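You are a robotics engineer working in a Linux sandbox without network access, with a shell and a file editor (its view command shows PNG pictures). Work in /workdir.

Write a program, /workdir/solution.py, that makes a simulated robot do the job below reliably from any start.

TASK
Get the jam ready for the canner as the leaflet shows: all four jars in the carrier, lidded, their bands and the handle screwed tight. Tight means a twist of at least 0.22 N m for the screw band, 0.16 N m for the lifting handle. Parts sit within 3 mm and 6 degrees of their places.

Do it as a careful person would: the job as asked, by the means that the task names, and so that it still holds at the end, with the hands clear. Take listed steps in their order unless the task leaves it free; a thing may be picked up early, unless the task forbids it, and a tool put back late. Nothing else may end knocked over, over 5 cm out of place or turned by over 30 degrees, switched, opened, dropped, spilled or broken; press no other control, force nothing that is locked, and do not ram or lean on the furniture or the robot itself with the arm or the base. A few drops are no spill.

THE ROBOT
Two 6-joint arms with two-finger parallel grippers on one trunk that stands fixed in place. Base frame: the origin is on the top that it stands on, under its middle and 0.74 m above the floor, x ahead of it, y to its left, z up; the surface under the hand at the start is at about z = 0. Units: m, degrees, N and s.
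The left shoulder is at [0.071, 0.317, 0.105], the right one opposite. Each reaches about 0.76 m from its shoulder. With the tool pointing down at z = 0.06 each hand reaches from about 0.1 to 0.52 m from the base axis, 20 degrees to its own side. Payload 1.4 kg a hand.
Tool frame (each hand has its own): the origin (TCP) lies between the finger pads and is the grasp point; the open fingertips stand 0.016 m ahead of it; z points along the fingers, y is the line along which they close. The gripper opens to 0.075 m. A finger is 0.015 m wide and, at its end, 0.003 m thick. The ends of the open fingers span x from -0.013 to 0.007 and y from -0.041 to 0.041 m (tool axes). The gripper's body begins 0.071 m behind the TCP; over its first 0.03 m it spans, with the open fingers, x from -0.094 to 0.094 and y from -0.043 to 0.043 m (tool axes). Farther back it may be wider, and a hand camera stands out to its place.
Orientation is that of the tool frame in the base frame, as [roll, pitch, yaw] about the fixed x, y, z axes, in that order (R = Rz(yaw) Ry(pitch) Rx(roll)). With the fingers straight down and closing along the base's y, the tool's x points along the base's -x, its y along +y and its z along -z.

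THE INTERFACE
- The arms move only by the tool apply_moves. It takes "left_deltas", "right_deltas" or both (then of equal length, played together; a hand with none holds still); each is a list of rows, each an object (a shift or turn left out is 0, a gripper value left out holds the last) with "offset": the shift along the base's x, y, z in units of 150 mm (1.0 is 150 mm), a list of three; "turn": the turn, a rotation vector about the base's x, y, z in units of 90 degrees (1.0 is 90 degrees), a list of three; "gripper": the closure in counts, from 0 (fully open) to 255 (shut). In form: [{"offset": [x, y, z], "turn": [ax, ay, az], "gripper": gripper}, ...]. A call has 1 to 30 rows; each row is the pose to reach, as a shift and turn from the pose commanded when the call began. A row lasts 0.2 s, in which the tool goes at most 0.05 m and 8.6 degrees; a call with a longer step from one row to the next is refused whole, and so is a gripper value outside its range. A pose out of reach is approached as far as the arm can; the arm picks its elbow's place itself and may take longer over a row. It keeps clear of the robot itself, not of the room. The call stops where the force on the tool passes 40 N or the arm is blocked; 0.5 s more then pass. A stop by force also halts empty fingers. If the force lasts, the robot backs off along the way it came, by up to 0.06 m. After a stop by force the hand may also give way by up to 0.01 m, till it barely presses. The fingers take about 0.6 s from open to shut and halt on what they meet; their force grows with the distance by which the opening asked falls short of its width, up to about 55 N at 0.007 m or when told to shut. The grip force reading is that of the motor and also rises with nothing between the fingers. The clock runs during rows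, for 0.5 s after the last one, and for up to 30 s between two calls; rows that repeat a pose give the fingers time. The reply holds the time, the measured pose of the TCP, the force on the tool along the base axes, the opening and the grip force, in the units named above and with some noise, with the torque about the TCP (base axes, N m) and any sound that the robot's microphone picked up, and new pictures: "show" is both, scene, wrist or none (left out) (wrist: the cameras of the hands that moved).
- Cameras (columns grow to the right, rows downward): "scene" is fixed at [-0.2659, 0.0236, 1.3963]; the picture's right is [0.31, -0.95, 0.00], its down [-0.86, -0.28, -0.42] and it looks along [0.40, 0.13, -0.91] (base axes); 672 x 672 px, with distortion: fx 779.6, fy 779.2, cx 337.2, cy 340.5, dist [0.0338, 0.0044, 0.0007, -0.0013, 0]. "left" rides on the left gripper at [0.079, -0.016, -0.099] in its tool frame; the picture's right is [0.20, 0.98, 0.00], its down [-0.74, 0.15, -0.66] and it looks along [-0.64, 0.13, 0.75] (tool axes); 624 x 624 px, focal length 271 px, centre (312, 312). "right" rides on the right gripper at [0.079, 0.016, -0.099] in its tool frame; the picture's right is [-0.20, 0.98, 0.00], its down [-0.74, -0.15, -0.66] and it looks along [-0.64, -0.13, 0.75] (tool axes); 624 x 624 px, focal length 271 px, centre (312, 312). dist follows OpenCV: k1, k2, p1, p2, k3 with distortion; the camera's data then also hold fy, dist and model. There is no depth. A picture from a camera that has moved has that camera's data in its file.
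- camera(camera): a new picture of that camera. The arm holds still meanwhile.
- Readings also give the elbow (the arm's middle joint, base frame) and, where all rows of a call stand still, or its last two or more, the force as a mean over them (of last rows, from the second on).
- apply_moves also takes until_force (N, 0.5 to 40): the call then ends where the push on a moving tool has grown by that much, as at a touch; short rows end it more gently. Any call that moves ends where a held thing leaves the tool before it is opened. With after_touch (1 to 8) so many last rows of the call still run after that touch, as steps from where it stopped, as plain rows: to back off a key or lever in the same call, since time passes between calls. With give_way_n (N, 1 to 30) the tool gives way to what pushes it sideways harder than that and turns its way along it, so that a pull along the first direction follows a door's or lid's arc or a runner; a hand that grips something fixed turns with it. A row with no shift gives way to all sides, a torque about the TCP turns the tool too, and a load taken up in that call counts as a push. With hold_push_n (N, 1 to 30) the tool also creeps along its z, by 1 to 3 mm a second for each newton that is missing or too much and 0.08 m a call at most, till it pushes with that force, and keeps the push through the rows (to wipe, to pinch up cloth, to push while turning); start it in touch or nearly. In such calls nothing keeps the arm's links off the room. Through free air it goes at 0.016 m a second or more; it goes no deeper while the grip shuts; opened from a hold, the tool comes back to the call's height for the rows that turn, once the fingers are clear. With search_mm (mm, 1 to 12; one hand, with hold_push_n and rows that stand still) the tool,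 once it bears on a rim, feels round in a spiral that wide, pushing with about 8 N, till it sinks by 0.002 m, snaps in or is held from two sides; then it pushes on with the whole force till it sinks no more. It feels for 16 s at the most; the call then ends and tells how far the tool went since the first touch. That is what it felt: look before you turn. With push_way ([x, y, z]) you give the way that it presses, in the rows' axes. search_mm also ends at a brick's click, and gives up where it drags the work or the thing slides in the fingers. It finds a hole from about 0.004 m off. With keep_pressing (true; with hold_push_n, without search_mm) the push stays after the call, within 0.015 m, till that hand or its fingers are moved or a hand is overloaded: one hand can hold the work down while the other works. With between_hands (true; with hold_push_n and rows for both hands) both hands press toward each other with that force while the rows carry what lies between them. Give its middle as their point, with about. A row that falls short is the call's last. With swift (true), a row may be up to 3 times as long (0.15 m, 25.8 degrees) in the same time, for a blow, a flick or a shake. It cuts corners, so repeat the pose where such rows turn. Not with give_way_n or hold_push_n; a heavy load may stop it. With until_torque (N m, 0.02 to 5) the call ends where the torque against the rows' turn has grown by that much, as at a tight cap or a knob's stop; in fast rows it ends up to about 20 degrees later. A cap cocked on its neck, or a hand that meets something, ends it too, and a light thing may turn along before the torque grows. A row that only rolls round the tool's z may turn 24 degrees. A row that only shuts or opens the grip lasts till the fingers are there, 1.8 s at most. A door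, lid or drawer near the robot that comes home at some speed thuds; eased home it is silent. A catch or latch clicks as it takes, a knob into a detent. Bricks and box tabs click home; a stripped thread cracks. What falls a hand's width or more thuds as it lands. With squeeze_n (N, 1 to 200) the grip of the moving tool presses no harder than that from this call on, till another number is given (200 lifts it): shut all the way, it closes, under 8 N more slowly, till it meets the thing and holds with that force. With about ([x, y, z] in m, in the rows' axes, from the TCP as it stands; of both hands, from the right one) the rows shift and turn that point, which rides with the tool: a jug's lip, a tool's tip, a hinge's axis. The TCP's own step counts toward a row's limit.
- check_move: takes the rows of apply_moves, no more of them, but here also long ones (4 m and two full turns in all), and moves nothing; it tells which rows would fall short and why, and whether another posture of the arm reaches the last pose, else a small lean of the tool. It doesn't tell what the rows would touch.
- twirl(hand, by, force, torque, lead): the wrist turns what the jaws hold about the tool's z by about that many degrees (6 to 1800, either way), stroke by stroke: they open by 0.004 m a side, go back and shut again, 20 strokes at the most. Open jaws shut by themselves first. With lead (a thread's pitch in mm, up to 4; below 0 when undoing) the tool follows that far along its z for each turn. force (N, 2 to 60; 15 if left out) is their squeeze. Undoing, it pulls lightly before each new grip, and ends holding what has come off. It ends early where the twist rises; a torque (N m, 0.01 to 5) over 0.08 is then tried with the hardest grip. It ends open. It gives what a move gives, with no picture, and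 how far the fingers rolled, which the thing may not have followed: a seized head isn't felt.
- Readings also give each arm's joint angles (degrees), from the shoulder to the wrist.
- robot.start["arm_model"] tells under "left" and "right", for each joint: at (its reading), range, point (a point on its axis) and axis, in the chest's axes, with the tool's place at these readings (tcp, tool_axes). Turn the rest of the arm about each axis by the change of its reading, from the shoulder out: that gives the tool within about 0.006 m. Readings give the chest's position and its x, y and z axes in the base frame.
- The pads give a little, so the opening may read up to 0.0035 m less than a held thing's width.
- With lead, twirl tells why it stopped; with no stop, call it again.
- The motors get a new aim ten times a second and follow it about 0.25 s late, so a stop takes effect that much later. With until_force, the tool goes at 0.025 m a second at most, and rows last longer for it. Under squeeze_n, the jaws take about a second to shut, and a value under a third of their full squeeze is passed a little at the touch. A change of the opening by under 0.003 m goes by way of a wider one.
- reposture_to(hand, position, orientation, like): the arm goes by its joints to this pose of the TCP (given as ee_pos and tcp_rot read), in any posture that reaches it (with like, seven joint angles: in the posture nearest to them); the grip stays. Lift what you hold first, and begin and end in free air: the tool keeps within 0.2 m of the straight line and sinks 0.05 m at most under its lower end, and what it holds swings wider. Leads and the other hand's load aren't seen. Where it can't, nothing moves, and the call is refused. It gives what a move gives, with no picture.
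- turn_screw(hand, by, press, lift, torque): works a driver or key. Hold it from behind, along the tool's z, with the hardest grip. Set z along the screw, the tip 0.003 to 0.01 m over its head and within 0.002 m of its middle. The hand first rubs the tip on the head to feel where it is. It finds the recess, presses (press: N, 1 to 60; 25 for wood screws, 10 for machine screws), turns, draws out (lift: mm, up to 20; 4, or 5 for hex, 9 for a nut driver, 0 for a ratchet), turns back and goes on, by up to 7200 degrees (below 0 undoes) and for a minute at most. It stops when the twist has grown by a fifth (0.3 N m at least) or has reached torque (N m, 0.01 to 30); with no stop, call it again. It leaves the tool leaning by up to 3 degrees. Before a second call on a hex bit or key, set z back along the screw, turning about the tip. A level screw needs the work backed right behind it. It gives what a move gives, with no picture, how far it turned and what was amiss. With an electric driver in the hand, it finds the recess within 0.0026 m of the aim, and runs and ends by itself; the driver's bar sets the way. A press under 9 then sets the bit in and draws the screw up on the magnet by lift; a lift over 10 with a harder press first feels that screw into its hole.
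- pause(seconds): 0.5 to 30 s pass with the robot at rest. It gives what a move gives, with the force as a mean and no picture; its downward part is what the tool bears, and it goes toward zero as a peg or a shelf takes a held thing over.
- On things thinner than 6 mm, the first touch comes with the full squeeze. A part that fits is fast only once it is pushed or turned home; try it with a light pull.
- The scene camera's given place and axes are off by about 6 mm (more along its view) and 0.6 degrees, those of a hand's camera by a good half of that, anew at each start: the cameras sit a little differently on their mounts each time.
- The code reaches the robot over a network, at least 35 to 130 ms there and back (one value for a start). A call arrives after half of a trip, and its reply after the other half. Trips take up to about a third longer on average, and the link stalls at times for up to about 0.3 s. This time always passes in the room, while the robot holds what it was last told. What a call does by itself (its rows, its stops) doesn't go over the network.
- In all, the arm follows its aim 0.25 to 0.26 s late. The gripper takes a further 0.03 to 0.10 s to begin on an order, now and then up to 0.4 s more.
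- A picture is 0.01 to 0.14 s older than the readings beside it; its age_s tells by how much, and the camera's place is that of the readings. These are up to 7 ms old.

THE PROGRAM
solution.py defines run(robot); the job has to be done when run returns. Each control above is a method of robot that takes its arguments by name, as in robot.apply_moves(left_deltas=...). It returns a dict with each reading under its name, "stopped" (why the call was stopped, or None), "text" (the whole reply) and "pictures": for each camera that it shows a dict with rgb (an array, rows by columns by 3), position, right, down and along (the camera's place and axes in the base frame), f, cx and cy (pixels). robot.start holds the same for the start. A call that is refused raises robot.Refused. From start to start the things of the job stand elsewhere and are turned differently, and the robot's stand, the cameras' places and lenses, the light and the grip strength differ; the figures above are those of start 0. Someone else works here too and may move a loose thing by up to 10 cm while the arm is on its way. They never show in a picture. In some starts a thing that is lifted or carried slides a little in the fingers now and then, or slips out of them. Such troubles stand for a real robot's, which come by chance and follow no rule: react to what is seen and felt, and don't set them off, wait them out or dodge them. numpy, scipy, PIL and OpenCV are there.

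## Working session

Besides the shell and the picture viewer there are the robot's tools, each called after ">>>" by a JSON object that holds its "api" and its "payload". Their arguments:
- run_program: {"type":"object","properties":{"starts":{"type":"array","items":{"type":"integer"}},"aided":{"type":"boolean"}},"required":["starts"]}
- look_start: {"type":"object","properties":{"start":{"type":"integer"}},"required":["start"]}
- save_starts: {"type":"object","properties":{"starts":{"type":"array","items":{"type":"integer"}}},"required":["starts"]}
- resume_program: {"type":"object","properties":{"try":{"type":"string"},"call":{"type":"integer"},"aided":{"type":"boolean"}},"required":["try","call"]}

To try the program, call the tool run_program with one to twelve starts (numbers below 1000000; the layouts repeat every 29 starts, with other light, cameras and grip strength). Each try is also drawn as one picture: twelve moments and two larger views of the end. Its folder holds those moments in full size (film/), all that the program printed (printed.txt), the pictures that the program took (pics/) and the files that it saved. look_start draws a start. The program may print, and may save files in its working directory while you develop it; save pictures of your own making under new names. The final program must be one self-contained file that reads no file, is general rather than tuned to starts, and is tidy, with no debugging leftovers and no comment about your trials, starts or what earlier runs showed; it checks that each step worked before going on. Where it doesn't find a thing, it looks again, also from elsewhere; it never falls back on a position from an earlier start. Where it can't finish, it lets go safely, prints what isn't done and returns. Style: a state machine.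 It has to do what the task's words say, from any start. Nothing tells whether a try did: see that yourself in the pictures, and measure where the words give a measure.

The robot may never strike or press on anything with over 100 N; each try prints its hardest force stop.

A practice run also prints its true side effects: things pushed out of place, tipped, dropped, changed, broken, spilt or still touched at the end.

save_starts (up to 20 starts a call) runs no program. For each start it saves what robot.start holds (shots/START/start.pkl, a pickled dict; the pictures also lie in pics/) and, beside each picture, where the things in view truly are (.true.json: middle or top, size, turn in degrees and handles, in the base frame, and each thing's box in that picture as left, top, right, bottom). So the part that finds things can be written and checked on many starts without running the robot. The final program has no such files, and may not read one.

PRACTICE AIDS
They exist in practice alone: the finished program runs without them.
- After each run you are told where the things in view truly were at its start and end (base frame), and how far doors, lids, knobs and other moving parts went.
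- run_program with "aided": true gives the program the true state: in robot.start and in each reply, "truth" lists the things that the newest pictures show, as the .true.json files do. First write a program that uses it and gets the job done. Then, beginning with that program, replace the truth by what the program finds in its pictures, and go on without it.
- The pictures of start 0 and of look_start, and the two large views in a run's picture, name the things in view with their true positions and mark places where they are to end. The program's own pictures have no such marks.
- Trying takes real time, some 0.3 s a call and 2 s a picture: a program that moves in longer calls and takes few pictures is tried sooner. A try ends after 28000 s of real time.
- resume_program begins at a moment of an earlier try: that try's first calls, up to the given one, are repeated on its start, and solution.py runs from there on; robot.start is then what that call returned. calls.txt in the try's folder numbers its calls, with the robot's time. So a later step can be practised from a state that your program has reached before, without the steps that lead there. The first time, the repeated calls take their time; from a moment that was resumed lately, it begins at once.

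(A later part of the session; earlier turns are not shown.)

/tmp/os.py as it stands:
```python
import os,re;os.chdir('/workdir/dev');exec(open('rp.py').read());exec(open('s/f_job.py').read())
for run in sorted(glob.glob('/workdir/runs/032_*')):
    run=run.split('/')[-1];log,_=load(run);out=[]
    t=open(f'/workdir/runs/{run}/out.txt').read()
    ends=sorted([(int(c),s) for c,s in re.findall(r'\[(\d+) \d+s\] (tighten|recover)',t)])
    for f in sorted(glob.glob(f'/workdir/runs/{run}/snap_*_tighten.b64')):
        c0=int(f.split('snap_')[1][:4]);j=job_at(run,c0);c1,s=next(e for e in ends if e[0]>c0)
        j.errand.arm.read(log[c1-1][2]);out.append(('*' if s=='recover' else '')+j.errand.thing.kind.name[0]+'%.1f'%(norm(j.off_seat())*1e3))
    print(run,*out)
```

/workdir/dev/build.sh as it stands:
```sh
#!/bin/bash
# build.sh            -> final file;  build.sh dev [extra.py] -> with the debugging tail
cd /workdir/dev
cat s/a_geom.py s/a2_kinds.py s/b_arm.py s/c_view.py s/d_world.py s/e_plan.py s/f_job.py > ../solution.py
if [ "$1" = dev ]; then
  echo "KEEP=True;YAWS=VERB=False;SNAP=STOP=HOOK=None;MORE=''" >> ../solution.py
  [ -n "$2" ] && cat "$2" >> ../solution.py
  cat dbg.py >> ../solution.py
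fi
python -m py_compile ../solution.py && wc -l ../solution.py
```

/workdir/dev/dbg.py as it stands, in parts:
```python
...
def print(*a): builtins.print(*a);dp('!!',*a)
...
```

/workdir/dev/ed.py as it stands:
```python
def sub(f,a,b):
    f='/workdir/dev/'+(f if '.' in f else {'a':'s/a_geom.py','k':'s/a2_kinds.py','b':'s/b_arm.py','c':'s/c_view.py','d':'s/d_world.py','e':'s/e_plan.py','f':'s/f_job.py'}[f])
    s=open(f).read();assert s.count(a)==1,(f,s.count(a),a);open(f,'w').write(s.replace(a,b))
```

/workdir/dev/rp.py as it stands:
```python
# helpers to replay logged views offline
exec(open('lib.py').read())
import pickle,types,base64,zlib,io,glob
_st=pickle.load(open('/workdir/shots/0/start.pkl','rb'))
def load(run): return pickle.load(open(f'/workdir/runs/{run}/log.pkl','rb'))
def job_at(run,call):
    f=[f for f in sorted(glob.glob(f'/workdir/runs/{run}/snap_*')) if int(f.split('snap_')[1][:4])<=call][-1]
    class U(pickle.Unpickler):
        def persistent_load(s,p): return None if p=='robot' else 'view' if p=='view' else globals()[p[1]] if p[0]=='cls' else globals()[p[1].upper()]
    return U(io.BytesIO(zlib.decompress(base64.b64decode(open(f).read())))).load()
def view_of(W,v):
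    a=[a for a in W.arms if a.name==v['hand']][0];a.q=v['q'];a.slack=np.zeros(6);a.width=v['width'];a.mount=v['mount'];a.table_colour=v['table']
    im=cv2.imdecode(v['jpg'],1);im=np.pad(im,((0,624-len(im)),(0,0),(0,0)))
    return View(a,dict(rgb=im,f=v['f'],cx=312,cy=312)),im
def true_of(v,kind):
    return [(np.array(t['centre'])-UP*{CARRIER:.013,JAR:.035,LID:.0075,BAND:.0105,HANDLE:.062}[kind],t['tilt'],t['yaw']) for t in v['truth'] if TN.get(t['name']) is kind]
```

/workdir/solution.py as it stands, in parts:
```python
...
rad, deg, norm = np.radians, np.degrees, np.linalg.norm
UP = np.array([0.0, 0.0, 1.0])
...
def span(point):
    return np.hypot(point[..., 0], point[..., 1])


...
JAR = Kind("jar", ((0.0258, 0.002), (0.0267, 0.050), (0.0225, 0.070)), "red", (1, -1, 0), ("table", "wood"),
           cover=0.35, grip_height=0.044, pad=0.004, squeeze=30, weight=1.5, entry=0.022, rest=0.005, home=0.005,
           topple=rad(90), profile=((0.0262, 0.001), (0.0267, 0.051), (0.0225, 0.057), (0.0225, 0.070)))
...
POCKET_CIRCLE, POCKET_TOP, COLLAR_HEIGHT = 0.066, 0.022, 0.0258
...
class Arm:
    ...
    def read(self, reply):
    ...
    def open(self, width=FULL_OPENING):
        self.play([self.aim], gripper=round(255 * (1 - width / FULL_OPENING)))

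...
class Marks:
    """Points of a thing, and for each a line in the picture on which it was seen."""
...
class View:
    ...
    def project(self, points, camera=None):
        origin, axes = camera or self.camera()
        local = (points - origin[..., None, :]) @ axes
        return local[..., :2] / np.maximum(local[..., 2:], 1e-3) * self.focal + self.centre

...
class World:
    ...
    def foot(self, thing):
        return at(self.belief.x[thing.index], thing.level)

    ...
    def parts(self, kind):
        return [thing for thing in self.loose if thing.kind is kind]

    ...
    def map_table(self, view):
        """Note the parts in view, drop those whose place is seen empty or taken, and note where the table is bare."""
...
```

```bash
cd /workdir/dev; sed -n 646,905p ../solution.py
```

```text
# ---------------------------------------------------------------- what stands where

CREEP = np.array([0.002, 0.002, rad(1.5)])    # how far the carrier may shift and turn under the work
ARM_PLAY = np.r_[rad([0.05, 0.1, 0.1, 0.2, 0.2, 0.2]), [0.0015] * 3, np.zeros(8)]


@dataclass(eq=False)
class Thing:
    """A loose part that stands at this level. A fallen one points some way, and its level is as if it stood."""
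    kind: Kind
    index: np.ndarray
    level: float = 0.0
    clearest: float = 0.0
    seen_in: View = None
    pointing: float = None

    def tip(self, heading):
        """How far it is tipped toward that heading."""
        return 0.0 if self.pointing is None else np.copysign(self.kind.topple, np.cos(self.pointing - heading))


class World:
    """The map of the table, kept up to date from the pictures."""

    def __init__(self, robot):
        self.belief = Belief()
        self.arms = [Arm(robot, name, self.belief) for name in ("left", "right")]
        self.arms[0].other, self.arms[1].other = self.arms[::-1]
        self.carrier = self.belief.add(np.zeros(3), [1.0, 1.0, 1.0])   # x, y and turn
        self.grip = self.belief.add(np.zeros(6), np.zeros(6))          # the held part's place and turn in the hand
        self.spread = self.belief.add([0.0], [0.0])
        self.carrier_seen_in = self.held = self.leaflet = None
        self.attuned = set()    # the arms that have seen the carrier's dots
        self.seeks_fallen = False   # once a part has been lost
        self.loose, self.seated = [], {kind: set() for kind in PARTS}
        self.bare, self.paper = np.zeros(GRID.shape[:2], bool), np.zeros(GRID.shape[:2], bool)

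    def foot(self, thing):
        return at(self.belief.x[thing.index], thing.level)

    def pose(self, thing):
        if thing.pointing is None:
            return self.foot(thing), np.eye(3)
        return thing.kind.fallen(at(self.foot(thing), thing.pointing))

    def centre(self):
        return at(self.belief.x[self.carrier], 0)

    def seat(self, kind, number):
        """The point on the table under a part's place on the carrier."""
        turn = self.belief.x[self.carrier[2]] + (2 * number + 1) * np.pi / 4
        return self.centre() + polar(0 if kind is HANDLE else POCKET_CIRCLE, turn)

    def lane(self, heading):
        """The nearest heading from which the carrier's dots are seen between the jars."""
        return heading + wrap(4 * (self.belief.x[self.carrier[2]] - heading)) / 4

    def empty_seats(self, kind):
        return [number for number in range(1 if kind is HANDLE else 4) if number not in self.seated[kind]]

    def missing(self):
        """How many parts are neither seated nor known on the table."""
        return sum(max(len(self.empty_seats(kind)) - len(self.parts(kind)), 0) for kind in PARTS)

    def parts(self, kind):
        return [thing for thing in self.loose if thing.kind is kind]

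    def standing(self, kind):
        return [thing for thing in self.parts(kind) if thing.pointing is None]

    def fallen(self, kind):
        return [thing for thing in self.parts(kind) if thing.pointing is not None]

    def forget(self, thing):
        self.loose = [other for other in self.loose if other is not thing]

    def fit(self, view, marks, index, pose, play=None):
        """Take in the marks of a thing whose pose(states) rests on the states at index.

        With play they are beyond doubt: if they don't fit, the thing has crept by that much or the arm is a little off.
        """
        def residual(x):
            return view.misses(marks, *pose(x), view.camera(x), x[:, self.spread])

        self.belief.reset(self.spread, 0.0, EDGE_SPREAD)
        index = np.r_[view.arm.errors, view.arm.jitter, self.spread, index]
        return (self.belief.update(index, residual, gate=5) or play is not None
                and self.belief.update(index, residual, gate=4, play=np.r_[ARM_PLAY, np.zeros(6), EDGE_SPREAD, play]))

    def dots_seen(self, view):
        return self.carrier_seen_in is view and view.arm in self.attuned

    def fit_standing(self, view, marks, index, play=None):
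        return self.fit(view, marks, index, lambda x: (at(x[:, index], 0), np.eye(3)), play)

    def find_carrier(self, view):
        """By its dots if this arm has found them there before; else by its outline first."""
        spots = view.spots()
        if view.arm in self.attuned and self.fit_dots(view, self.match_dots(view, spots, np.zeros(1), 14)[0], 3):
            return
        known = [self.centre()] if self.carrier_seen_in else []
        traces = [(*traced, foot) for foot in known + list(view.hints(CARRIER)) if (traced := view.trace(CARRIER, foot))]
        if not traces:
            return
        marks, share, foot = max(traces, key=lambda trace: trace[1])
        if not (known and share > 0.25 and self.fit_standing(view, marks, self.carrier[:2], CREEP[:2] if share > 0.5 else None)):
            if share < 0.5:
                return
            self.belief.loosen(view.arm.errors, 3 * ARM_PLAY)
            self.belief.reset(self.carrier, np.r_[foot[:2], self.belief.x[self.carrier[2]]], [0.05, 0.05, 1.0])
            self.fit_standing(view, marks, self.carrier[:2])
            self.attuned.clear()
        self.carrier_seen_in = view
        marks, change = self.match_dots(view, spots, rad(np.arange(-45, 45, 0.5)), 3)
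        if len(marks.points) >= 2 * 5:
            if not self.attuned:
                self.belief.reset(self.carrier[2:], self.belief.x[self.carrier[2]] + change, rad(30))
            self.fit_dots(view, marks, 5)

    def match_dots(self, view, spots, changes, reach):
        """Lay the pattern over the spots, turned by one of the changes and shifted by up to `reach` pixels."""
        pattern = self.centre() + DOTS @ undo(about(2, self.belief.x[self.carrier[2]] + changes))
        ways = np.vstack([spots, [-99, -99]]) - view.project(pattern)[:, :, None]
        trials = np.vstack([np.argwhere(norm(ways, axis=-1) < reach), [0, 0, -1]])
        gaps = norm(ways[trials[:, 0]] - ways[tuple(trials.T)][:, None, None], axis=-1)[..., :-1]
        best = (np.clip(1 - gaps.min(-1, initial=9) / 4, 0, 1).sum(1) - norm(ways[tuple(trials.T)], axis=1) / 30).argmax()
        dots, matches = np.nonzero(gaps[best] < 3)
        return (Marks(np.repeat(DOTS[dots], 2, 0), np.tile(np.eye(2), (len(dots), 1)), spots[matches].ravel(), 0.3, False),
                changes[trials[best, 0]])

    def fit_dots(self, view, marks, fewest):
        def pose(x):
            return at(x[:, self.carrier], 0), about(2, x[:, self.carrier[2]])

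        count = len(marks.points) // 2
        if count < fewest or not self.fit(view, marks, self.carrier, pose, CREEP if count >= 5 else None):
            return False
        self.attuned.add(view.arm)
        self.carrier_seen_in = view
        return True

    def worth_a_look(self, view, foot):
        return (norm(foot - view.camera()[0]) < 0.5 and span(foot - self.centre()) > CARRIER.radius
                and min(span(foot), *(span(foot - arm.base) for arm in self.arms)) > 0.07)

    def find_parts(self, view, kind):
        known, taken = self.standing(kind), []
        places = [foot for foot in [*map(self.foot, known), *view.hints(kind)] if self.worth_a_look(view, foot)]
        traces = [(*traced, foot) for foot in places if (traced := view.trace_part(kind, foot))]
        for marks, share, foot in sorted(traces, key=lambda trace: -trace[1]):
            thing = next((thing for thing in known if span(self.foot(thing) - foot) < 0.055), None)
            if share < (0.25 if thing and len(marks.points) > 32 else 0.42) or any(span(foot - other) < 0.055 for other in taken):
                continue
            if thing is None and 0.55 < share < 0.75 and self.seeks_fallen and kind.topple and view.match_fallen(kind, foot)[2]:
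                continue
            taken.append(foot)
            marks.noise += 12 * (1 - share) ** 2
            if thing is None or not self.fit_standing(view, marks, thing.index):
                index = self.belief.add(foot[:2], [0.03, 0.03]) if share > (0.7 if thing else 0.55) else None
                if index is None or not self.fit_standing(view, marks, index, np.zeros(2) if thing else None):
                    continue
                if thing is None:
                    thing = Thing(kind, index)
                    self.loose.append(thing)
                thing.index = index
            if kind is HANDLE and (collar := view.collar(self.foot(thing))):
                self.fit_standing(view, collar, thing.index)
            thing.clearest, thing.seen_in = max(thing.clearest, share), view

    def find_fallen(self, view, kind):
        """Follow the parts that lie on their side, and take in new ones as long as some of this kind are missing."""
        known, standing = self.fallen(kind), self.standing(kind)
        places = [foot for foot in [*map(self.foot, known), *view.hints(kind, fallen=True)]
                  if self.worth_a_look(view, foot) and all(span(foot - self.foot(thing)) > 0.05 for thing in standing)]
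        for place, lying, plain in sorted((view.match_fallen(kind, foot) for foot in places), key=lambda match: -match[1]):
            thing = next((thing for thing in self.fallen(kind) if span(self.foot(thing) - place) < 0.05), None)
            if thing is None and plain and len(self.parts(kind)) < len(self.empty_seats(kind)):
                thing = Thing(kind, self.belief.add(place[:2], [0, 0]), level=kind.radius - kind.grip_height)
                self.loose.append(thing)
            if thing and thing.seen_in is not view and lying > 0.5:
                self.belief.x[thing.index], thing.pointing, thing.seen_in = place[:2], place[2], view

    def map_table(self, view):
        """Note the parts in view, drop those whose place is seen empty or taken, and note where the table is bare."""
        for kind in PARTS:
            self.find_parts(view, kind)
            if self.seeks_fallen and kind.topple and len(self.standing(kind)) < len(self.empty_seats(kind)):
                self.find_fallen(view, kind)
        origin, table = view.camera()[0], view.colours["table"]
        self.loose = [thing for thing in self.loose if thing.seen_in is view or norm(self.foot(thing) - origin) > 0.45
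                      or view.share(table, self.foot(thing) + UP * thing.kind.grip_height, 0.7 * thing.kind.radius) < 0.8]
        self.loose = [thing for thing in self.loose if not any(
            other.clearest > thing.clearest and span(self.foot(other) - self.foot(thing)) < 0.035 for other in self.loose)]
        near = norm(GRID - origin, axis=-1) < 0.55
        self.bare |= near & (view.from_above(table, 0) > 0.9)
        self.paper |= near & (view.from_above(view.colours["grey"], 0) > 0.9)

    def find_leaflet(self):
        """Fit the leaflet's lower edge: paper behind it, bare table before it and at both ends."""
        signs = np.float32(self.paper & ~self.bare) - self.bare
        offsets = CELL * vector(*np.meshgrid(np.arange(-30, 31), np.arange(-66, 67), indexing="ij"), 0)
        best = 0.3
        for turn in rad(np.arange(-25, 26, 2.5)):
            depth, along, _ = np.moveaxis(offsets @ about(2, turn), -1, 0)
            strip = (abs(depth) < 0.025) & (abs(along) < LEAFLET_WIDTH / 2 + 0.04)
            pattern = np.float32(strip * np.where((depth > 0) & (abs(along) < LEAFLET_WIDTH / 2), 1, -1))
            score = cv2.filter2D(signs, -1, pattern, borderType=cv2.BORDER_CONSTANT) / strip.sum() * (GRID[..., 0] > 0.35)
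            if score.max() > best:
                best, self.leaflet = score.max(), (GRID.reshape(-1, 3)[score.argmax()], turn)

    def take(self, arm, thing):
        """The arm's jaws have closed on this part."""
        position, axes = arm.pose()
        point = axes.T @ (self.foot(thing) + UP * thing.kind.grip_height - position) * [1, 0, 1]
        heading, lean = heading_and_lean(axes)
        self.hold(thing.kind, point, lean + thing.tip(heading))
        self.forget(thing)

    def hold(self, kind, point, lean):
        """A part is upright between jaws of that lean, with its gripped middle at this point in tool axes."""
        self.belief.reset(self.grip, np.r_[point, 0, lean, 0], np.r_[0.002, 0.0003, 0.002, rad([0.6, 0.6, 0])])
        self.held = kind

    def in_hand(self, x=None):
        """The held part's foot and axes in the tool's frame."""
        grip = (self.belief.x if x is None else x)[..., self.grip]
        axes = about(0, grip[..., 3]) @ DOWN @ about(1, grip[..., 4])
        return grip[..., :3] - axes[..., 2] * self.held.grip_height, axes

    def carried(self, position, axes, x=None):
        foot, turn = self.in_hand(x)
        return position + apply(axes, foot), axes @ turn

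    def find_held(self, view):
        """See how the held part sits in the hand; if not as thought, it has slid."""
        def pose(x):
            return self.carried(*view.tool(x), x)

        for slide, reach in ((0.0004, 0.1), (0.005, 0.35)):
            self.belief.loosen(self.grip, [0.0002 + slide / 2, 0, slide, 0, 0.004 + 6 * slide, 0])
            traced = view.trace(self.held, *pose(self.belief.x), reach)
            found = bool(traced) and len(traced[0].points) >= 12 and self.fit(view, traced[0], self.grip, pose)
            if self.held is HANDLE:
                collar = view.collar(*pose(self.belief.x))
                found = bool(collar) and self.fit(view, collar, self.grip, pose)
            if found:
                return True
        return False

    def posts(self, but=None):
        """What stands about, save at one place, as upright cylinders: x, y, radius and height."""
        posts = [(*self.foot(thing)[:2], thing.kind.radius, thing.kind.height) if thing.pointing is None else
                 (*self.foot(thing)[:2], thing.kind.grip_height + 0.005, 2 * thing.kind.radius) for thing in self.loose]
        posts += [(*self.seat(kind, number)[:2], kind.radius, kind.home + kind.height)
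                  for kind in PARTS for number in self.seated[kind]]
        posts = [post for post in posts if but is None or span(np.array(post[:2]) - but[:2]) > 0.01]
        return np.array([*posts, *MAST, (*self.centre()[:2], CARRIER.radius, POCKET_TOP)])


# ---------------------------------------------------------------- planning
```

```bash
cd /workdir/dev; python - <<'P'
from ed import sub
sub('c','''        return Marks(np.tile(UP * COLLAR_HEIGHT, (2, 1)), np.eye(2), self.project(middle[None])[0] + shifts[scores.argmax()], 0.6, False)''','''        pixel = self.project(middle[None])[0] + shifts[scores.argmax()]
        return Marks(np.tile(UP * COLLAR_HEIGHT, (2, 1)), np.eye(2), pixel, 0.6, False)''')
P
./build.sh; awk 'length>135' ../solution.py; cat > /tmp/s13.py <<'P'
import os,sys,time;os.chdir('/workdir/dev')
exec(open('rp.py').read())
for run,first in (('157',49),('160',47),('147',0),('165',0)):
    run='038_start'+run;log,views=load(run)
    vs=[v for v in views if any(t['name']=='jam jar' and t['tilt']>70 and t['centre'][2]<.03 for t in v['truth'] or []) and not v['job'][2]][:4]
    W=job_at(run,vs[0]['call']-1).world;W.held=None;W.seeks_fallen=True
    print(run,'standing',[np.int32(W.foot(t)[:2]*1e3) for t in W.parts(JAR)], W.seated[JAR])
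    tr=[np.array(t['centre'][:2]) for v in views if v['call']>=vs[0]['call'] and v['call']<vs[0]['call']+30 for t in v['truth'] or [] if t['name']=='jam jar' and t['tilt']<5]
    W.loose=[t for t in W.loose if t.kind is not JAR or any(span(W.foot(t)[:2]-p)<.02 for p in tr)]
    for v in vs:
        n=min(len(W.belief.x),len(v['x']),49);W.belief.x[:n]=v['x'][:n]
        view,im=view_of(W,v);t0=time.process_time();W.map_table(view)
        print(run,v['call'],[(np.int32(W.foot(t)[:2]*1e3).tolist(),round(float(t.clearest),2),t.pointing and round(deg(t.pointing))) for t in W.parts(JAR)],[(np.int32(np.array(t['centre'][:2])*1e3).tolist()) for t in v['truth'] if t['name']=='jam jar' and t['tilt']>70],f'{time.process_time()-t0:.1f}s')
P
timeout 200 python /tmp/s13.py
```

```text
1695 ../solution.py
038_start157 standing [array([495, 566], dtype=int32), array([321, 488], dtype=int32), array([157, 498], dtype=int32), array([ 87, 587], dtype=int32)] set()
038_start157 51 [([495, 566], 1.0, None), ([157, 498], 1.0, None), ([87, 587], 0.62, None), ([222, 671], 0.0, 278)] [[223, 658]] 2.1s
038_start157 52 [([495, 566], 1.0, None), ([157, 498], 1.0, None), ([87, 587], 0.85, None), ([228, 656], 0.0, 285)] [[223, 658]] 2.4s
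038_start157 54 [([495, 566], 1.0, None), ([157, 498], 1.0, None), ([87, 587], 0.85, None), ([228, 656], 0.0, 285)] [[223, 658]] 0.2s
038_start157 55 [([495, 566], 1.0, None), ([157, 498], 1.0, None), ([87, 587], 0.85, None), ([228, 656], 0.0, 285)] [[223, 658]] 0.2s
038_start160 standing [array([488, 539], dtype=int32), array([365, 452], dtype=int32), array([183, 434], dtype=int32), array([194, 600], dtype=int32)] set()
038_start160 48 [([488, 539], 1.0, None), ([183, 435], 0.92, None), ([194, 600], 1.0, None)] [[270, 61]] 1.1s
038_start160 49 [([489, 538], 1.0, None), ([183, 434], 0.92, None), ([195, 600], 1.0, None), ([265, 70], 0.0, 144)] [[270, 61]] 0.9s
038_start160 50 [([489, 539], 1.0, None), ([183, 434], 0.92, None), ([195, 600], 1.0, None), ([261, 65], 0.0, 141)] [[270, 61]] 2.1s
038_start160 54 [([489, 539], 1.0, None), ([183, 434], 0.92, None), ([195, 601], 1.0, None), ([261, 65], 0.0, 141)] [[270, 61]] 0.3s
038_start147 standing [array([168, 239], dtype=int32), array([201, 417], dtype=int32), array([306, 425], dtype=int32), array([215, 589], dtype=int32)] set()
038_start147 48 [([168, 239], 0.96, None), ([306, 425], 0.94, None), ([215, 589], 1.0, None), ([99, 597], 0.0, 110)] [[111, 563]] 2.2s
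038_start147 49 [([168, 239], 0.96, None), ([306, 425], 0.94, None), ([216, 589], 1.0, None), ([109, 552], 0.0, 285)] [[111, 563]] 2.1s
038_start147 51 [([168, 239], 0.96, None), ([306, 425], 0.94, None), ([216, 589], 1.0, None), ([109, 552], 0.0, 285)] [[111, 563]] 0.4s
038_start147 52 [([168, 239], 0.96, None), ([306, 425], 0.94, None), ([216, 589], 1.0, None), ([109, 552], 0.0, 285)] [[111, 563]] 0.3s
038_start165 standing [array([461,  54], dtype=int32), array([454, 221], dtype=int32), array([372, 379], dtype=int32), array([278, 378], dtype=int32)] set()
038_start165 53 [([461, 54], 0.98, None), ([372, 379], 0.58, None), ([278, 378], 0.77, None), ([215, 556], 0.0, 364)] [[187, 559]] 2.9s
038_start165 55 [([461, 54], 0.98, None), ([372, 380], 0.58, None), ([278, 378], 0.77, None), ([172, 556], 0.0, 180)] [[187, 559]] 1.6s
038_start165 57 [([461, 54], 0.98, None), ([372, 380], 0.58, None), ([279, 378], 0.77, None), ([172, 556], 0.0, 180)] [[187, 559]] 0.4s
038_start165 58 [([461, 54], 1.0, None), ([373, 380], 0.58, None), ([279, 378], 0.77, None), ([172, 556], 0.0, 180)] [[187, 559]] 0.7s
```

```bash
cd /workdir/dev; cp -r s s_039; cp ../solution.py sol_039.py; python -c "import ast;ast.parse(open('../solution.py').read())"; timeout 300 python mock.py 4 0.02 0.02 1 | tail -3
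```

```text
The handle may not be screwed tight.
The jam is ready for the canner.
667 {'recover': 16, 'choose': 22, 'approach': 21, 'grasp': 22, 'lift': 18, 'carry': 20, 'place': 19, 'release': 18, 'check': 22, 'engage': 6, 'screw': 19, 'tug': 21, 'regrip': 27, 'tighten': 13, 'refit': 3, 'finish': 1}
```

>>> {"api": "run_program", "payload": {"starts": [1046,1047,1050,1052,1054,1056,1057,1058,1059,1060,1062,1064], "aided": false}}

```text
start 1046: the program ran to its end; ended at 1358 s after 576 calls; force stops 0; side effects: none; picture: runs/039_start1046/film.png
truly, at the start (base frame, m): jar carrier middle [0.387, 0.202, 0.013], turned -93.0 degrees; jam jar middle [0.171, 0.24, 0.035], turned -83.0 degrees; jar lid middle [0.24, -0.074, 0.008], turned 85.0 degrees; jam jar middle [0.205, 0.419, 0.035], turned 110.0 degrees; jar lid middle [0.228, -0.307, 0.008], turned -157.0 degrees; jam jar middle [0.31, 0.426, 0.035], turned -21.0 degrees; jar lid middle [0.453, -0.074, 0.008], turned 14.0 degrees; jam jar middle [0.22, 0.592, 0.035], turned 156.0 degrees; jar lid middle [0.458, 0.004, 0.008], turned 11.0 degrees; screw band middle [0.334, -0.124, 0.011], turned 158.0 degrees; screw band middle [0.299, -0.253, 0.011], turned -90.0 degrees; screw band middle [0.243, 0.008, 0.011], turned -69.0 degrees; screw band middle [0.379, -0.288, 0.011], turned 154.0 degrees; lifting handle middle [0.569, 0.393, 0.062], turned 81.0 degrees; handle holder middle [0.323, 0.59, 0.014], turned -90.0 degrees; leaflet middle [0.694, 0.129, 0.133], turned -95.0 degrees
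truly, at the end (base frame, m): jar carrier middle [0.388, 0.205, 0.013], turned -95.0 degrees; jam jar middle [0.345, 0.255, 0.04], turned -39.0 degrees; jar lid middle [0.336, 0.163, 0.077], turned -164.0 degrees; jam jar middle [0.429, 0.154, 0.04], turned 76.0 degrees; jar lid middle [0.344, 0.256, 0.077], turned 49.0 degrees; jam jar middle [0.438, 0.248, 0.04], turned -17.0 degrees; jar lid middle [0.437, 0.248, 0.077], turned 89.0 degrees; jam jar middle [0.336, 0.163, 0.04], turned 141.0 degrees; jar lid middle [0.429, 0.155, 0.077], turned 74.0 degrees; screw band middle [0.429, 0.154, 0.075], turned 134.0 degrees; screw band middle [0.345, 0.255, 0.075], turned -41.0 degrees; screw band middle [0.336, 0.163, 0.075], turned -60.0 degrees; screw band middle [0.438, 0.248, 0.075], turned -157.0 degrees; lifting handle middle [0.388, 0.205, 0.08], turned 105.0 degrees; handle holder middle [0.323, 0.59, 0.014], turned -90.0 degrees
The jam is ready for the canner.

start 1047: the program ran to its end; ended at 1389 s after 587 calls; force stops 0; side effects: none; picture: runs/039_start1047/film.png
truly, at the start (base frame, m): jar carrier middle [0.343, 0.228, 0.013], turned -124.0 degrees; jam jar middle [0.423, 0.47, 0.035], turned 161.0 degrees; jar lid middle [0.12, -0.125, 0.008], turned 52.0 degrees; jam jar middle [0.226, 0.584, 0.035], turned 34.0 degrees; jar lid middle [0.113, 0.076, 0.008], turned -53.0 degrees; jam jar middle [0.268, 0.422, 0.035], turned 94.0 degrees; jar lid middle [0.361, 0.042, 0.008], turned -176.0 degrees; jam jar middle [0.322, 0.503, 0.035], turned 112.0 degrees; jar lid middle [0.236, -0.052, 0.008], turned 55.0 degrees; screw band middle [0.294, -0.177, 0.011], turned -55.0 degrees; screw band middle [0.473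, -0.165, 0.011], turned -180.0 degrees; screw band middle [0.439, -0.043, 0.011], turned -92.0 degrees; screw band middle [0.19, -0.343, 0.011], turned -152.0 degrees; lifting handle middle [0.119, 0.4, 0.062], turned -31.0 degrees; handle holder middle [0.323, 0.59, 0.014], turned -90.0 degrees; leaflet middle [0.683, 0.121, 0.133], turned -93.0 degrees
truly, at the end (base frame, m): jar carrier middle [0.343, 0.229, 0.013], turned -125.0 degrees; jam jar middle [0.354, 0.164, 0.04], turned 167.0 degrees; jar lid middle [0.331, 0.294, 0.077], turned -135.0 degrees; jam jar middle [0.331, 0.294, 0.04], turned 35.0 degrees; jar lid middle [0.278, 0.217, 0.077], turned 59.0 degrees; jam jar middle [0.407, 0.24, 0.04], turned 118.0 degrees; jar lid middle [0.354, 0.165, 0.077], turned -103.0 degrees; jam jar middle [0.277, 0.217, 0.04], turned 117.0 degrees; jar lid middle [0.407, 0.241, 0.077], turned 174.0 degrees; screw band middle [0.407, 0.24, 0.075], turned -20.0 degrees; screw band middle [0.277, 0.217, 0.075], turned -145.0 degrees; screw band middle [0.354, 0.164, 0.075], turned -115.0 degrees; screw band middle [0.331, 0.294, 0.075], turned -20.0 degrees; lifting handle middle [0.343, 0.229, 0.08], turned -146.0 degrees; handle holder middle [0.323, 0.59, 0.014], turned -90.0 degrees
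The jam is ready for the canner.

start 1050: the program ran to its end; ended at 1506 s after 635 calls; force stops 0; side effects: none; picture: runs/039_start1050/film.png
truly, at the start (base frame, m): jar carrier middle [0.331, 0.244, 0.013], turned 95.0 degrees; jam jar middle [0.138, 0.406, 0.035], turned 163.0 degrees; jar lid middle [0.191, -0.232, 0.008], turned -37.0 degrees; jam jar middle [0.487, 0.432, 0.035], turned -85.0 degrees; jar lid middle [0.169, 0.081, 0.008], turned -9.0 degrees; jam jar middle [0.457, 0.571, 0.035], turned -51.0 degrees; jar lid middle [0.405, -0.111, 0.008], turned -139.0 degrees; jam jar middle [0.284, 0.424, 0.035], turned -96.0 degrees; jar lid middle [0.255, -0.152, 0.008], turned -130.0 degrees; screw band middle [0.454, -0.209, 0.011], turned -60.0 degrees; screw band middle [0.246, -0.003, 0.011], turned 39.0 degrees; screw band middle [0.394, 0.055, 0.011], turned 125.0 degrees; screw band middle [0.16, -0.124, 0.011], turned 121.0 degrees; lifting handle middle [0.119, 0.496, 0.062], turned 105.0 degrees; handle holder middle [0.323, 0.59, 0.014], turned -90.0 degrees
truly, at the end (base frame, m): jar carrier middle [0.331, 0.242, 0.013], turned 93.0 degrees; jam jar middle [0.281, 0.287, 0.04], turned 146.0 degrees; jar lid middle [0.375, 0.291, 0.077], turned 46.0 degrees; jam jar middle [0.375, 0.291, 0.04], turned -88.0 degrees; jar lid middle [0.286, 0.193, 0.077], turned 39.0 degrees; jam jar middle [0.286, 0.193, 0.04], turned -92.0 degrees; jar lid middle [0.38, 0.199, 0.077], turned -89.0 degrees; jam jar middle [0.38, 0.199, 0.04], turned -136.0 degrees; jar lid middle [0.281, 0.286, 0.077], turned -18.0 degrees; screw band middle [0.281, 0.287, 0.075], turned -90.0 degrees; screw band middle [0.286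, 0.193, 0.075], turned -8.0 degrees; screw band middle [0.38, 0.199, 0.075], turned 52.0 degrees; screw band middle [0.375, 0.291, 0.075], turned 115.0 degrees; lifting handle middle [0.331, 0.242, 0.08], turned -4.0 degrees; handle holder middle [0.323, 0.59, 0.014], turned -90.0 degrees
approach: the lid isn't where it was
The jam is ready for the canner.

start 1052: the program ran to its end; ended at 1405 s after 572 calls; force stops 0; side effects: none; picture: runs/039_start1052/film.png
truly, at the start (base frame, m): jar carrier middle [0.396, 0.284, 0.013], turned -167.0 degrees; jam jar middle [0.273, 0.508, 0.035], turned -118.0 degrees; jar lid middle [0.173, 0.145, 0.008], turned -178.0 degrees; jam jar middle [0.218, 0.723, 0.035], turned -34.0 degrees; jar lid middle [0.337, -0.223, 0.008], turned -73.0 degrees; jam jar middle [0.172, 0.509, 0.035], turned -99.0 degrees; jar lid middle [0.154, 0.009, 0.008], turned -47.0 degrees; jam jar middle [0.519, 0.62, 0.035], turned -71.0 degrees; jar lid middle [0.486, 0.094, 0.008], turned 67.0 degrees; screw band middle [0.292, -0.13, 0.011], turned -27.0 degrees; screw band middle [0.45, 0.007, 0.011], turned -116.0 degrees; screw band middle [0.365, -0.001, 0.011], turned 32.0 degrees; screw band middle [0.174, -0.085, 0.011], turned 132.0 degrees; lifting handle middle [0.396, 0.444, 0.062], turned 74.0 degrees; leaflet middle [0.678, 0.28, 0.133], turned -98.0 degrees; handle holder middle [0.323, 0.69, 0.014], turned -90.0 degrees
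truly, at the end (base frame, m): jar carrier middle [0.396, 0.286, 0.013], turned -167.0 degrees; jam jar middle [0.432, 0.342, 0.04], turned -123.0 degrees; jar lid middle [0.361, 0.23, 0.077], turned -142.0 degrees; jam jar middle [0.361, 0.23, 0.04], turned -81.0 degrees; jar lid middle [0.431, 0.342, 0.077], turned 63.0 degrees; jam jar middle [0.452, 0.251, 0.04], turned -124.0 degrees; jar lid middle [0.34, 0.32, 0.077], turned 93.0 degrees; jam jar middle [0.34, 0.32, 0.04], turned -38.0 degrees; jar lid middle [0.452, 0.251, 0.077], turned 148.0 degrees; screw band middle [0.432, 0.342, 0.075], turned -22.0 degrees; screw band middle [0.452, 0.251, 0.075], turned -119.0 degrees; screw band middle [0.361, 0.23, 0.075], turned -9.0 degrees; screw band middle [0.34, 0.32, 0.075], turned 175.0 degrees; lifting handle middle [0.396, 0.286, 0.08], turned 64.0 degrees; handle holder middle [0.323, 0.69, 0.014], turned -90.0 degrees
The jam is ready for the canner.

start 1054: the program ran to its end; ended at 1415 s after 589 calls; force stops 0; side effects: none; picture: runs/039_start1054/film.png
truly, at the start (base frame, m): jar carrier middle [0.387, 0.204, 0.013], turned -94.0 degrees; jam jar middle [0.218, 0.233, 0.035], turned 56.0 degrees; jar lid middle [0.386, -0.086, 0.008], turned -146.0 degrees; jam jar middle [0.214, 0.438, 0.035], turned -127.0 degrees; jar lid middle [0.156, 0.096, 0.008], turned 102.0 degrees; jam jar middle [0.466, 0.523, 0.035], turned 120.0 degrees; jar lid middle [0.137, -0.143, 0.008], turned 113.0 degrees; jam jar middle [0.459, 0.414, 0.035], turned -119.0 degrees; jar lid middle [0.47, -0.018, 0.008], turned -53.0 degrees; screw band middle [0.184, 0.001, 0.011], turned 165.0 degrees; screw band middle [0.411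, -0.259, 0.011], turned -67.0 degrees; screw band middle [0.298, 0.039, 0.011], turned 112.0 degrees; screw band middle [0.23, -0.119, 0.011], turned -71.0 degrees; lifting handle middle [0.298, 0.356, 0.062], turned -136.0 degrees; handle holder middle [0.323, 0.59, 0.014], turned -90.0 degrees; leaflet middle [0.674, 0.112, 0.133], turned -92.0 degrees
truly, at the end (base frame, m): jar carrier middle [0.388, 0.208, 0.013], turned -95.0 degrees; jam jar middle [0.431, 0.159, 0.04], turned 96.0 degrees; jar lid middle [0.431, 0.159, 0.077], turned -51.0 degrees; jam jar middle [0.439, 0.251, 0.04], turned -109.0 degrees; jar lid middle [0.338, 0.165, 0.077], turned -131.0 degrees; jam jar middle [0.345, 0.258, 0.04], turned 150.0 degrees; jar lid middle [0.345, 0.258, 0.077], turned -118.0 degrees; jam jar middle [0.338, 0.165, 0.04], turned -103.0 degrees; jar lid middle [0.439, 0.251, 0.077], turned 45.0 degrees; screw band middle [0.345, 0.258, 0.075], turned -165.0 degrees; screw band middle [0.439, 0.251, 0.075], turned -7.0 degrees; screw band middle [0.338, 0.165, 0.075], turned 96.0 degrees; screw band middle [0.431, 0.159, 0.075], turned -53.0 degrees; lifting handle middle [0.388, 0.208, 0.08], turned -126.0 degrees; handle holder middle [0.323, 0.59, 0.014], turned -90.0 degrees
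The jam is ready for the canner.

start 1056: the program ran to its end; ended at 1469 s after 596 calls; force stops 0; side effects: none; picture: runs/039_start1056/film.png
truly, at the start (base frame, m): jar carrier middle [0.364, 0.301, 0.013], turned -105.0 degrees; jam jar middle [0.492, 0.562, 0.035], turned -157.0 degrees; jar lid middle [0.277, -0.137, 0.008], turned 125.0 degrees; jam jar middle [0.155, 0.493, 0.035], turned -50.0 degrees; jar lid middle [0.535, -0.111, 0.008], turned 70.0 degrees; jam jar middle [0.32, 0.484, 0.035], turned -133.0 degrees; jar lid middle [0.407, 0.095, 0.008], turned 141.0 degrees; jam jar middle [0.085, 0.581, 0.035], turned 72.0 degrees; jar lid middle [0.288, -0.011, 0.008], turned 147.0 degrees; screw band middle [0.151, -0.029, 0.011], turned -91.0 degrees; screw band middle [0.458, -0.019, 0.011], turned -116.0 degrees; screw band middle [0.35, -0.092, 0.011], turned -179.0 degrees; screw band middle [0.218, 0.111, 0.011], turned 42.0 degrees; lifting handle middle [0.272, 0.802, 0.062], turned 107.0 degrees; leaflet middle [0.689, 0.344, 0.133], turned -87.0 degrees; handle holder middle [0.323, 0.69, 0.014], turned -90.0 degrees
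truly, at the end (base frame, m): jar carrier middle [0.365, 0.299, 0.013], turned -106.0 degrees; jam jar middle [0.307, 0.268, 0.04], turned -125.0 degrees; jar lid middle [0.422, 0.331, 0.077], turned -105.0 degrees; jam jar middle [0.396, 0.242, 0.04], turned -64.0 degrees; jar lid middle [0.333, 0.358, 0.077], turned -102.0 degrees; jam jar middle [0.423, 0.331, 0.04], turned -104.0 degrees; jar lid middle [0.396, 0.242, 0.077], turned -139.0 degrees; jam jar middle [0.333, 0.357, 0.04], turned 61.0 degrees; jar lid middle [0.306, 0.268, 0.077], turned -99.0 degrees; screw band middle [0.396, 0.242, 0.075], turned -64.0 degrees; screw band middle [0.333, 0.357, 0.075], turned -102.0 degrees; screw band middle [0.423, 0.331, 0.075], turned -148.0 degrees; screw band middle [0.307, 0.268, 0.075], turned 67.0 degrees; lifting handle middle [0.365, 0.299, 0.084], turned -39.0 degrees; handle holder middle [0.323, 0.69, 0.014], turned -90.0 degrees
approach: the lid isn't where it was
approach: the lid isn't where it was
recover: the right arm was stopped: stopped in row 20 (right hand): the arm was blocked; the commanded pose is now the measured one
approach: the lid isn't where it was
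approach: the lid isn't where it was
recover: the right arm was stopped: stopped in row 18 (right hand): the arm was blocked; the commanded pose is now the measured one
approach: the lid isn't where it was
approach: the lid isn't where it was
recover: the right arm was stopped: stopped in row 19 (right hand): the arm was blocked; the commanded pose is now the measured one
approach: the lid isn't where it was
approach: the lid isn't where it was
recover: the right arm was stopped: stopped in row 18 (right hand): the arm was blocked; the commanded pose is now the measured one
approach: the lid isn't where it was
recover: the right arm was stopped: stopped in row 17 (right hand): the arm was blocked; the commanded pose is now the measured one
approach: the lid isn't where it was
recover: the right arm was stopped: stopped in row 14 (right hand): the arm was blocked; the commanded pose is now the measured one
approach: the lid isn't where it was
carry: the carrier isn't seen where it was
carry: the carrier isn't seen where it was
regrip: the left arm was stopped: out of reach
The handle may not be screwed tight.
refit: no clear route for the left arm
The handle may not be screwed tight.
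refit: no clear route for the left arm
The handle may not be screwed tight.
refit: no clear route for the left arm
Not done: a handle may not sit right

start 1057: the program ran to its end; ended at 1396 s after 588 calls; force stops 0; side effects: none; picture: runs/039_start1057/film.png
truly, at the start (base frame, m): jar carrier middle [0.355, 0.342, 0.013], turned -98.0 degrees; jam jar middle [0.09, 0.524, 0.035], turned 121.0 degrees; jar lid middle [0.337, 0.154, 0.008], turned -137.0 degrees; jam jar middle [0.22, 0.64, 0.035], turned -147.0 degrees; jar lid middle [0.408, -0.195, 0.008], turned -143.0 degrees; jam jar middle [0.455, 0.603, 0.035], turned -88.0 degrees; jar lid middle [0.129, 0.229, 0.008], turned -3.0 degrees; jam jar middle [0.359, 0.504, 0.035], turned 1.0 degrees; jar lid middle [0.431, 0.028, 0.008], turned 179.0 degrees; screw band middle [0.334, -0.044, 0.011], turned 63.0 degrees; screw band middle [0.087, 0.074, 0.011], turned 45.0 degrees; screw band middle [0.493, 0.13, 0.011], turned -137.0 degrees; screw band middle [0.493, -0.105, 0.011], turned -116.0 degrees; lifting handle middle [0.282, 0.533, 0.062], turned 31.0 degrees; leaflet middle [0.71, 0.271, 0.133], turned -86.0 degrees; handle holder middle [0.323, 0.69, 0.014], turned -90.0 degrees
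truly, at the end (base frame, m): jar carrier middle [0.355, 0.342, 0.013], turned -99.0 degrees; jam jar middle [0.302, 0.304, 0.04], turned 108.0 degrees; jar lid middle [0.394, 0.289, 0.077], turned -64.0 degrees; jam jar middle [0.408, 0.381, 0.04], turned -125.0 degrees; jar lid middle [0.317, 0.396, 0.077], turned 41.0 degrees; jam jar middle [0.317, 0.395, 0.04], turned -47.0 degrees; jar lid middle [0.408, 0.381, 0.077], turned -178.0 degrees; jam jar middle [0.394, 0.289, 0.04], turned 24.0 degrees; jar lid middle [0.302, 0.304, 0.077], turned -76.0 degrees; screw band middle [0.302, 0.304, 0.075], turned 86.0 degrees; screw band middle [0.408, 0.381, 0.075], turned 172.0 degrees; screw band middle [0.394, 0.289, 0.075], turned -167.0 degrees; screw band middle [0.317, 0.395, 0.075], turned -35.0 degrees; lifting handle middle [0.355, 0.342, 0.08], turned -25.0 degrees; handle holder middle [0.323, 0.69, 0.014], turned -90.0 degrees
The jam is ready for the canner.

start 1058: the program ran to its end; ended at 1420 s after 596 calls; force stops 0; side effects: none; picture: runs/039_start1058/film.png
truly, at the start (base frame, m): jar carrier middle [0.386, 0.19, 0.013], turned 178.0 degrees; jam jar middle [0.448, 0.466, 0.035], turned -2.0 degrees; jar lid middle [0.127, -0.028, 0.008], turned -6.0 degrees; jam jar middle [0.434, 0.616, 0.035], turned 172.0 degrees; jar lid middle [0.169, 0.127, 0.008], turned -168.0 degrees; jam jar middle [0.109, 0.485, 0.035], turned 129.0 degrees; jar lid middle [0.158, 0.205, 0.008], turned -13.0 degrees; jam jar middle [0.475, 0.358, 0.035], turned -9.0 degrees; jar lid middle [0.454, -0.147, 0.008], turned 117.0 degrees; screw band middle [0.35, -0.265, 0.011], turned 180.0 degrees; screw band middle [0.311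, 0.012, 0.011], turned -52.0 degrees; screw band middle [0.421, 0.016, 0.011], turned -15.0 degrees; screw band middle [0.245, -0.185, 0.011], turned -140.0 degrees; lifting handle middle [0.205, 0.386, 0.062], turned 19.0 degrees; leaflet middle [0.668, 0.269, 0.133], turned -88.0 degrees; handle holder middle [0.323, 0.59, 0.014], turned -90.0 degrees
truly, at the end (base frame, m): jar carrier middle [0.388, 0.194, 0.013], turned 178.0 degrees; jam jar middle [0.433, 0.146, 0.04], turned -13.0 degrees; jar lid middle [0.436, 0.24, 0.077], turned 152.0 degrees; jam jar middle [0.343, 0.243, 0.04], turned -170.0 degrees; jar lid middle [0.34, 0.149, 0.077], turned -44.0 degrees; jam jar middle [0.34, 0.149, 0.04], turned 69.0 degrees; jar lid middle [0.343, 0.244, 0.077], turned 50.0 degrees; jam jar middle [0.436, 0.24, 0.04], turned 42.0 degrees; jar lid middle [0.433, 0.146, 0.077], turned -117.0 degrees; screw band middle [0.433, 0.146, 0.075], turned -145.0 degrees; screw band middle [0.34, 0.149, 0.075], turned -68.0 degrees; screw band middle [0.343, 0.243, 0.075], turned -16.0 degrees; screw band middle [0.436, 0.24, 0.075], turned -108.0 degrees; lifting handle middle [0.388, 0.194, 0.08], turned -25.0 degrees; handle holder middle [0.323, 0.59, 0.014], turned -90.0 degrees
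carry: the carrier isn't seen where it was
The jam is ready for the canner.

start 1059: the program ran to its end; ended at 1540 s after 632 calls; force stops 0; side effects: none; picture: runs/039_start1059/film.png
truly, at the start (base frame, m): jar carrier middle [0.372, 0.212, 0.013], turned -106.0 degrees; jam jar middle [0.484, 0.539, 0.035], turned -128.0 degrees; jar lid middle [0.223, -0.183, 0.008], turned 36.0 degrees; jam jar middle [0.191, 0.598, 0.035], turned 130.0 degrees; jar lid middle [0.194, 0.008, 0.008], turned -125.0 degrees; jam jar middle [0.181, 0.433, 0.035], turned -2.0 degrees; jar lid middle [0.108, -0.001, 0.008], turned -169.0 degrees; jam jar middle [0.362, 0.451, 0.035], turned -83.0 degrees; jar lid middle [0.329, -0.087, 0.008], turned -95.0 degrees; screw band middle [0.402, 0.007, 0.011], turned 47.0 degrees; screw band middle [0.498, -0.266, 0.011], turned 138.0 degrees; screw band middle [0.328, -0.21, 0.011], turned -160.0 degrees; screw band middle [0.536, -0.093, 0.011], turned -10.0 degrees; lifting handle middle [0.329, 0.699, 0.062], turned 27.0 degrees; leaflet middle [0.684, 0.29, 0.133], turned -87.0 degrees; handle holder middle [0.323, 0.59, 0.014], turned -90.0 degrees
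truly, at the end (base frame, m): jar carrier middle [0.372, 0.208, 0.013], turned -106.0 degrees; jam jar middle [0.314, 0.177, 0.04], turned -174.0 degrees; jar lid middle [0.339, 0.267, 0.077], turned 119.0 degrees; jam jar middle [0.404, 0.151, 0.04], turned 51.0 degrees; jar lid middle [0.314, 0.178, 0.077], turned -76.0 degrees; jam jar middle [0.34, 0.267, 0.04], turned -18.0 degrees; jar lid middle [0.43, 0.24, 0.077], turned -7.0 degrees; jam jar middle [0.43, 0.24, 0.04], turned -99.0 degrees; jar lid middle [0.404, 0.152, 0.077], turned -50.0 degrees; screw band middle [0.404, 0.151, 0.075], turned -20.0 degrees; screw band middle [0.34, 0.267, 0.075], turned 151.0 degrees; screw band middle [0.314, 0.177, 0.075], turned 166.0 degrees; screw band middle [0.43, 0.24, 0.075], turned 26.0 degrees; lifting handle middle [0.372, 0.208, 0.08], turned -73.0 degrees; handle holder middle [0.323, 0.59, 0.014], turned -90.0 degrees
lift: the left arm was stopped: stopped in row 8 (left hand): the held thing left the tool; the commanded pose is now the measured one
carry: the carrier isn't seen where it was
The jam is ready for the canner.

start 1060: the program ran to its end; ended at 1414 s after 590 calls; force stops 0; side effects: none; picture: runs/039_start1060/film.png
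truly, at the start (base frame, m): jar carrier middle [0.259, -0.115, 0.013], turned 125.0 degrees; jam jar middle [0.203, 0.101, 0.035], turned 133.0 degrees; jar lid middle [0.169, -0.378, 0.008], turned 176.0 degrees; jam jar middle [0.553, 0.199, 0.035], turned -23.0 degrees; jar lid middle [0.422, -0.626, 0.008], turned -147.0 degrees; jam jar middle [0.363, 0.117, 0.035], turned 68.0 degrees; jar lid middle [0.123, -0.486, 0.008], turned 47.0 degrees; jam jar middle [0.079, 0.092, 0.035], turned -59.0 degrees; jar lid middle [0.412, -0.408, 0.008], turned -135.0 degrees; screw band middle [0.279, -0.319, 0.011], turned 38.0 degrees; screw band middle [0.268, -0.427, 0.011], turned -56.0 degrees; screw band middle [0.211, -0.552, 0.011], turned 18.0 degrees; screw band middle [0.315, -0.514, 0.011], turned 148.0 degrees; lifting handle middle [0.299, 0.206, 0.062], turned 14.0 degrees; handle holder middle [0.323, 0.29, 0.014], turned -90.0 degrees; leaflet middle [0.541, -0.076, 0.133], turned -87.0 degrees
truly, at the end (base frame, m): jar carrier middle [0.259, -0.114, 0.013], turned 125.0 degrees; jam jar middle [0.27, -0.049, 0.04], turned 170.0 degrees; jar lid middle [0.27, -0.048, 0.077], turned 9.0 degrees; jam jar middle [0.248, -0.179, 0.04], turned 24.0 degrees; jar lid middle [0.324, -0.126, 0.077], turned -16.0 degrees; jam jar middle [0.324, -0.126, 0.04], turned 61.0 degrees; jar lid middle [0.194, -0.102, 0.077], turned -102.0 degrees; jam jar middle [0.194, -0.102, 0.04], turned -109.0 degrees; jar lid middle [0.248, -0.179, 0.077], turned -31.0 degrees; screw band middle [0.324, -0.126, 0.075], turned 32.0 degrees; screw band middle [0.248, -0.179, 0.075], turned -29.0 degrees; screw band middle [0.194, -0.102, 0.075], turned 96.0 degrees;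 screw band middle [0.27, -0.049, 0.075], turned -161.0 degrees; lifting handle middle [0.259, -0.114, 0.08], turned -43.0 degrees; handle holder middle [0.323, 0.29, 0.014], turned -90.0 degrees
The jam is ready for the canner.

start 1062: the program ran to its end; ended at 1383 s after 575 calls; force stops 0; side effects: none; picture: runs/039_start1062/film.png
truly, at the start (base frame, m): jar carrier middle [0.38, 0.19, 0.013], turned -167.0 degrees; jam jar middle [0.224, 0.499, 0.035], turned 54.0 degrees; jar lid middle [0.347, -0.208, 0.008], turned -1.0 degrees; jam jar middle [0.435, 0.412, 0.035], turned 132.0 degrees; jar lid middle [0.132, -0.19, 0.008], turned -146.0 degrees; jam jar middle [0.196, 0.29, 0.035], turned 153.0 degrees; jar lid middle [0.27, 0.004, 0.008], turned -149.0 degrees; jam jar middle [0.3, 0.385, 0.035], turned -104.0 degrees; jar lid middle [0.438, -0.038, 0.008], turned 66.0 degrees; screw band middle [0.359, -0.078, 0.011], turned 87.0 degrees; screw band middle [0.309, -0.286, 0.011], turned -105.0 degrees; screw band middle [0.116, 0.107, 0.011], turned -43.0 degrees; screw band middle [0.176, -0.073, 0.011], turned -139.0 degrees; lifting handle middle [0.221, 0.692, 0.062], turned 48.0 degrees; leaflet middle [0.672, 0.148, 0.133], turned -80.0 degrees; handle holder middle [0.323, 0.59, 0.014], turned -90.0 degrees
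truly, at the end (base frame, m): jar carrier middle [0.38, 0.186, 0.013], turned -167.0 degrees; jam jar middle [0.323, 0.221, 0.04], turned 58.0 degrees; jar lid middle [0.323, 0.221, 0.077], turned 127.0 degrees; jam jar middle [0.436, 0.151, 0.04], turned 154.0 degrees; jar lid middle [0.436, 0.151, 0.077], turned -9.0 degrees; jam jar middle [0.414, 0.243, 0.04], turned 166.0 degrees; jar lid middle [0.345, 0.131, 0.077], turned -56.0 degrees; jam jar middle [0.344, 0.131, 0.04], turned -75.0 degrees; jar lid middle [0.414, 0.243, 0.077], turned 178.0 degrees; screw band middle [0.414, 0.243, 0.075], turned 93.0 degrees; screw band middle [0.436, 0.151, 0.075], turned -51.0 degrees; screw band middle [0.323, 0.221, 0.075], turned -63.0 degrees; screw band middle [0.344, 0.131, 0.075], turned -125.0 degrees; lifting handle middle [0.38, 0.186, 0.08], turned -6.0 degrees; handle holder middle [0.323, 0.59, 0.014], turned -90.0 degrees
The jam is ready for the canner.

start 1064: the program ran to its end; ended at 1587 s after 643 calls; force stops 0; side effects: none; picture: runs/039_start1064/film.png
truly, at the start (base frame, m): jar carrier middle [0.286, 0.195, 0.013], turned 2.0 degrees; jam jar middle [0.457, 0.222, 0.035], turned 67.0 degrees; jar lid middle [0.437, -0.179, 0.008], turned -124.0 degrees; jam jar middle [0.283, 0.38, 0.035], turned 91.0 degrees; jar lid middle [0.168, -0.317, 0.008], turned -83.0 degrees; jam jar middle [0.462, 0.055, 0.035], turned -58.0 degrees; jar lid middle [0.208, -0.034, 0.008], turned 176.0 degrees; jam jar middle [0.376, 0.381, 0.035], turned 90.0 degrees; jar lid middle [0.123, -0.134, 0.008], turned 105.0 degrees; screw band middle [0.262, -0.16, 0.011], turned 131.0 degrees; screw band middle [0.451,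 -0.352, 0.011], turned -55.0 degrees; screw band middle [0.395, -0.073, 0.011], turned 164.0 degrees; screw band middle [0.354, -0.262, 0.011], turned 127.0 degrees; lifting handle middle [0.227, 0.467, 0.062], turned 152.0 degrees; handle holder middle [0.323, 0.49, 0.014], turned -90.0 degrees; leaflet middle [0.658, 0.208, 0.133], turned -81.0 degrees
truly, at the end (base frame, m): jar carrier middle [0.287, 0.196, 0.013], turned 1.0 degrees; jam jar middle [0.334, 0.151, 0.04], turned 107.0 degrees; jar lid middle [0.239, 0.242, 0.077], turned 1.0 degrees; jam jar middle [0.24, 0.242, 0.04], turned 1.0 degrees; jar lid middle [0.333, 0.244, 0.077], turned 164.0 degrees; jam jar middle [0.242, 0.149, 0.04], turned -10.0 degrees; jar lid middle [0.242, 0.148, 0.077], turned -92.0 degrees; jam jar middle [0.333, 0.244, 0.04], turned 122.0 degrees; jar lid middle [0.334, 0.152, 0.077], turned -115.0 degrees; screw band middle [0.242, 0.149, 0.075], turned 142.0 degrees; screw band middle [0.24, 0.242, 0.075], turned -10.0 degrees; screw band middle [0.334, 0.151, 0.075], turned 144.0 degrees; screw band middle [0.333, 0.244, 0.075], turned -176.0 degrees; lifting handle middle [0.287, 0.196, 0.08], turned 109.0 degrees; handle holder middle [0.323, 0.49, 0.014], turned -90.0 degrees
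The jam is ready for the canner.
```

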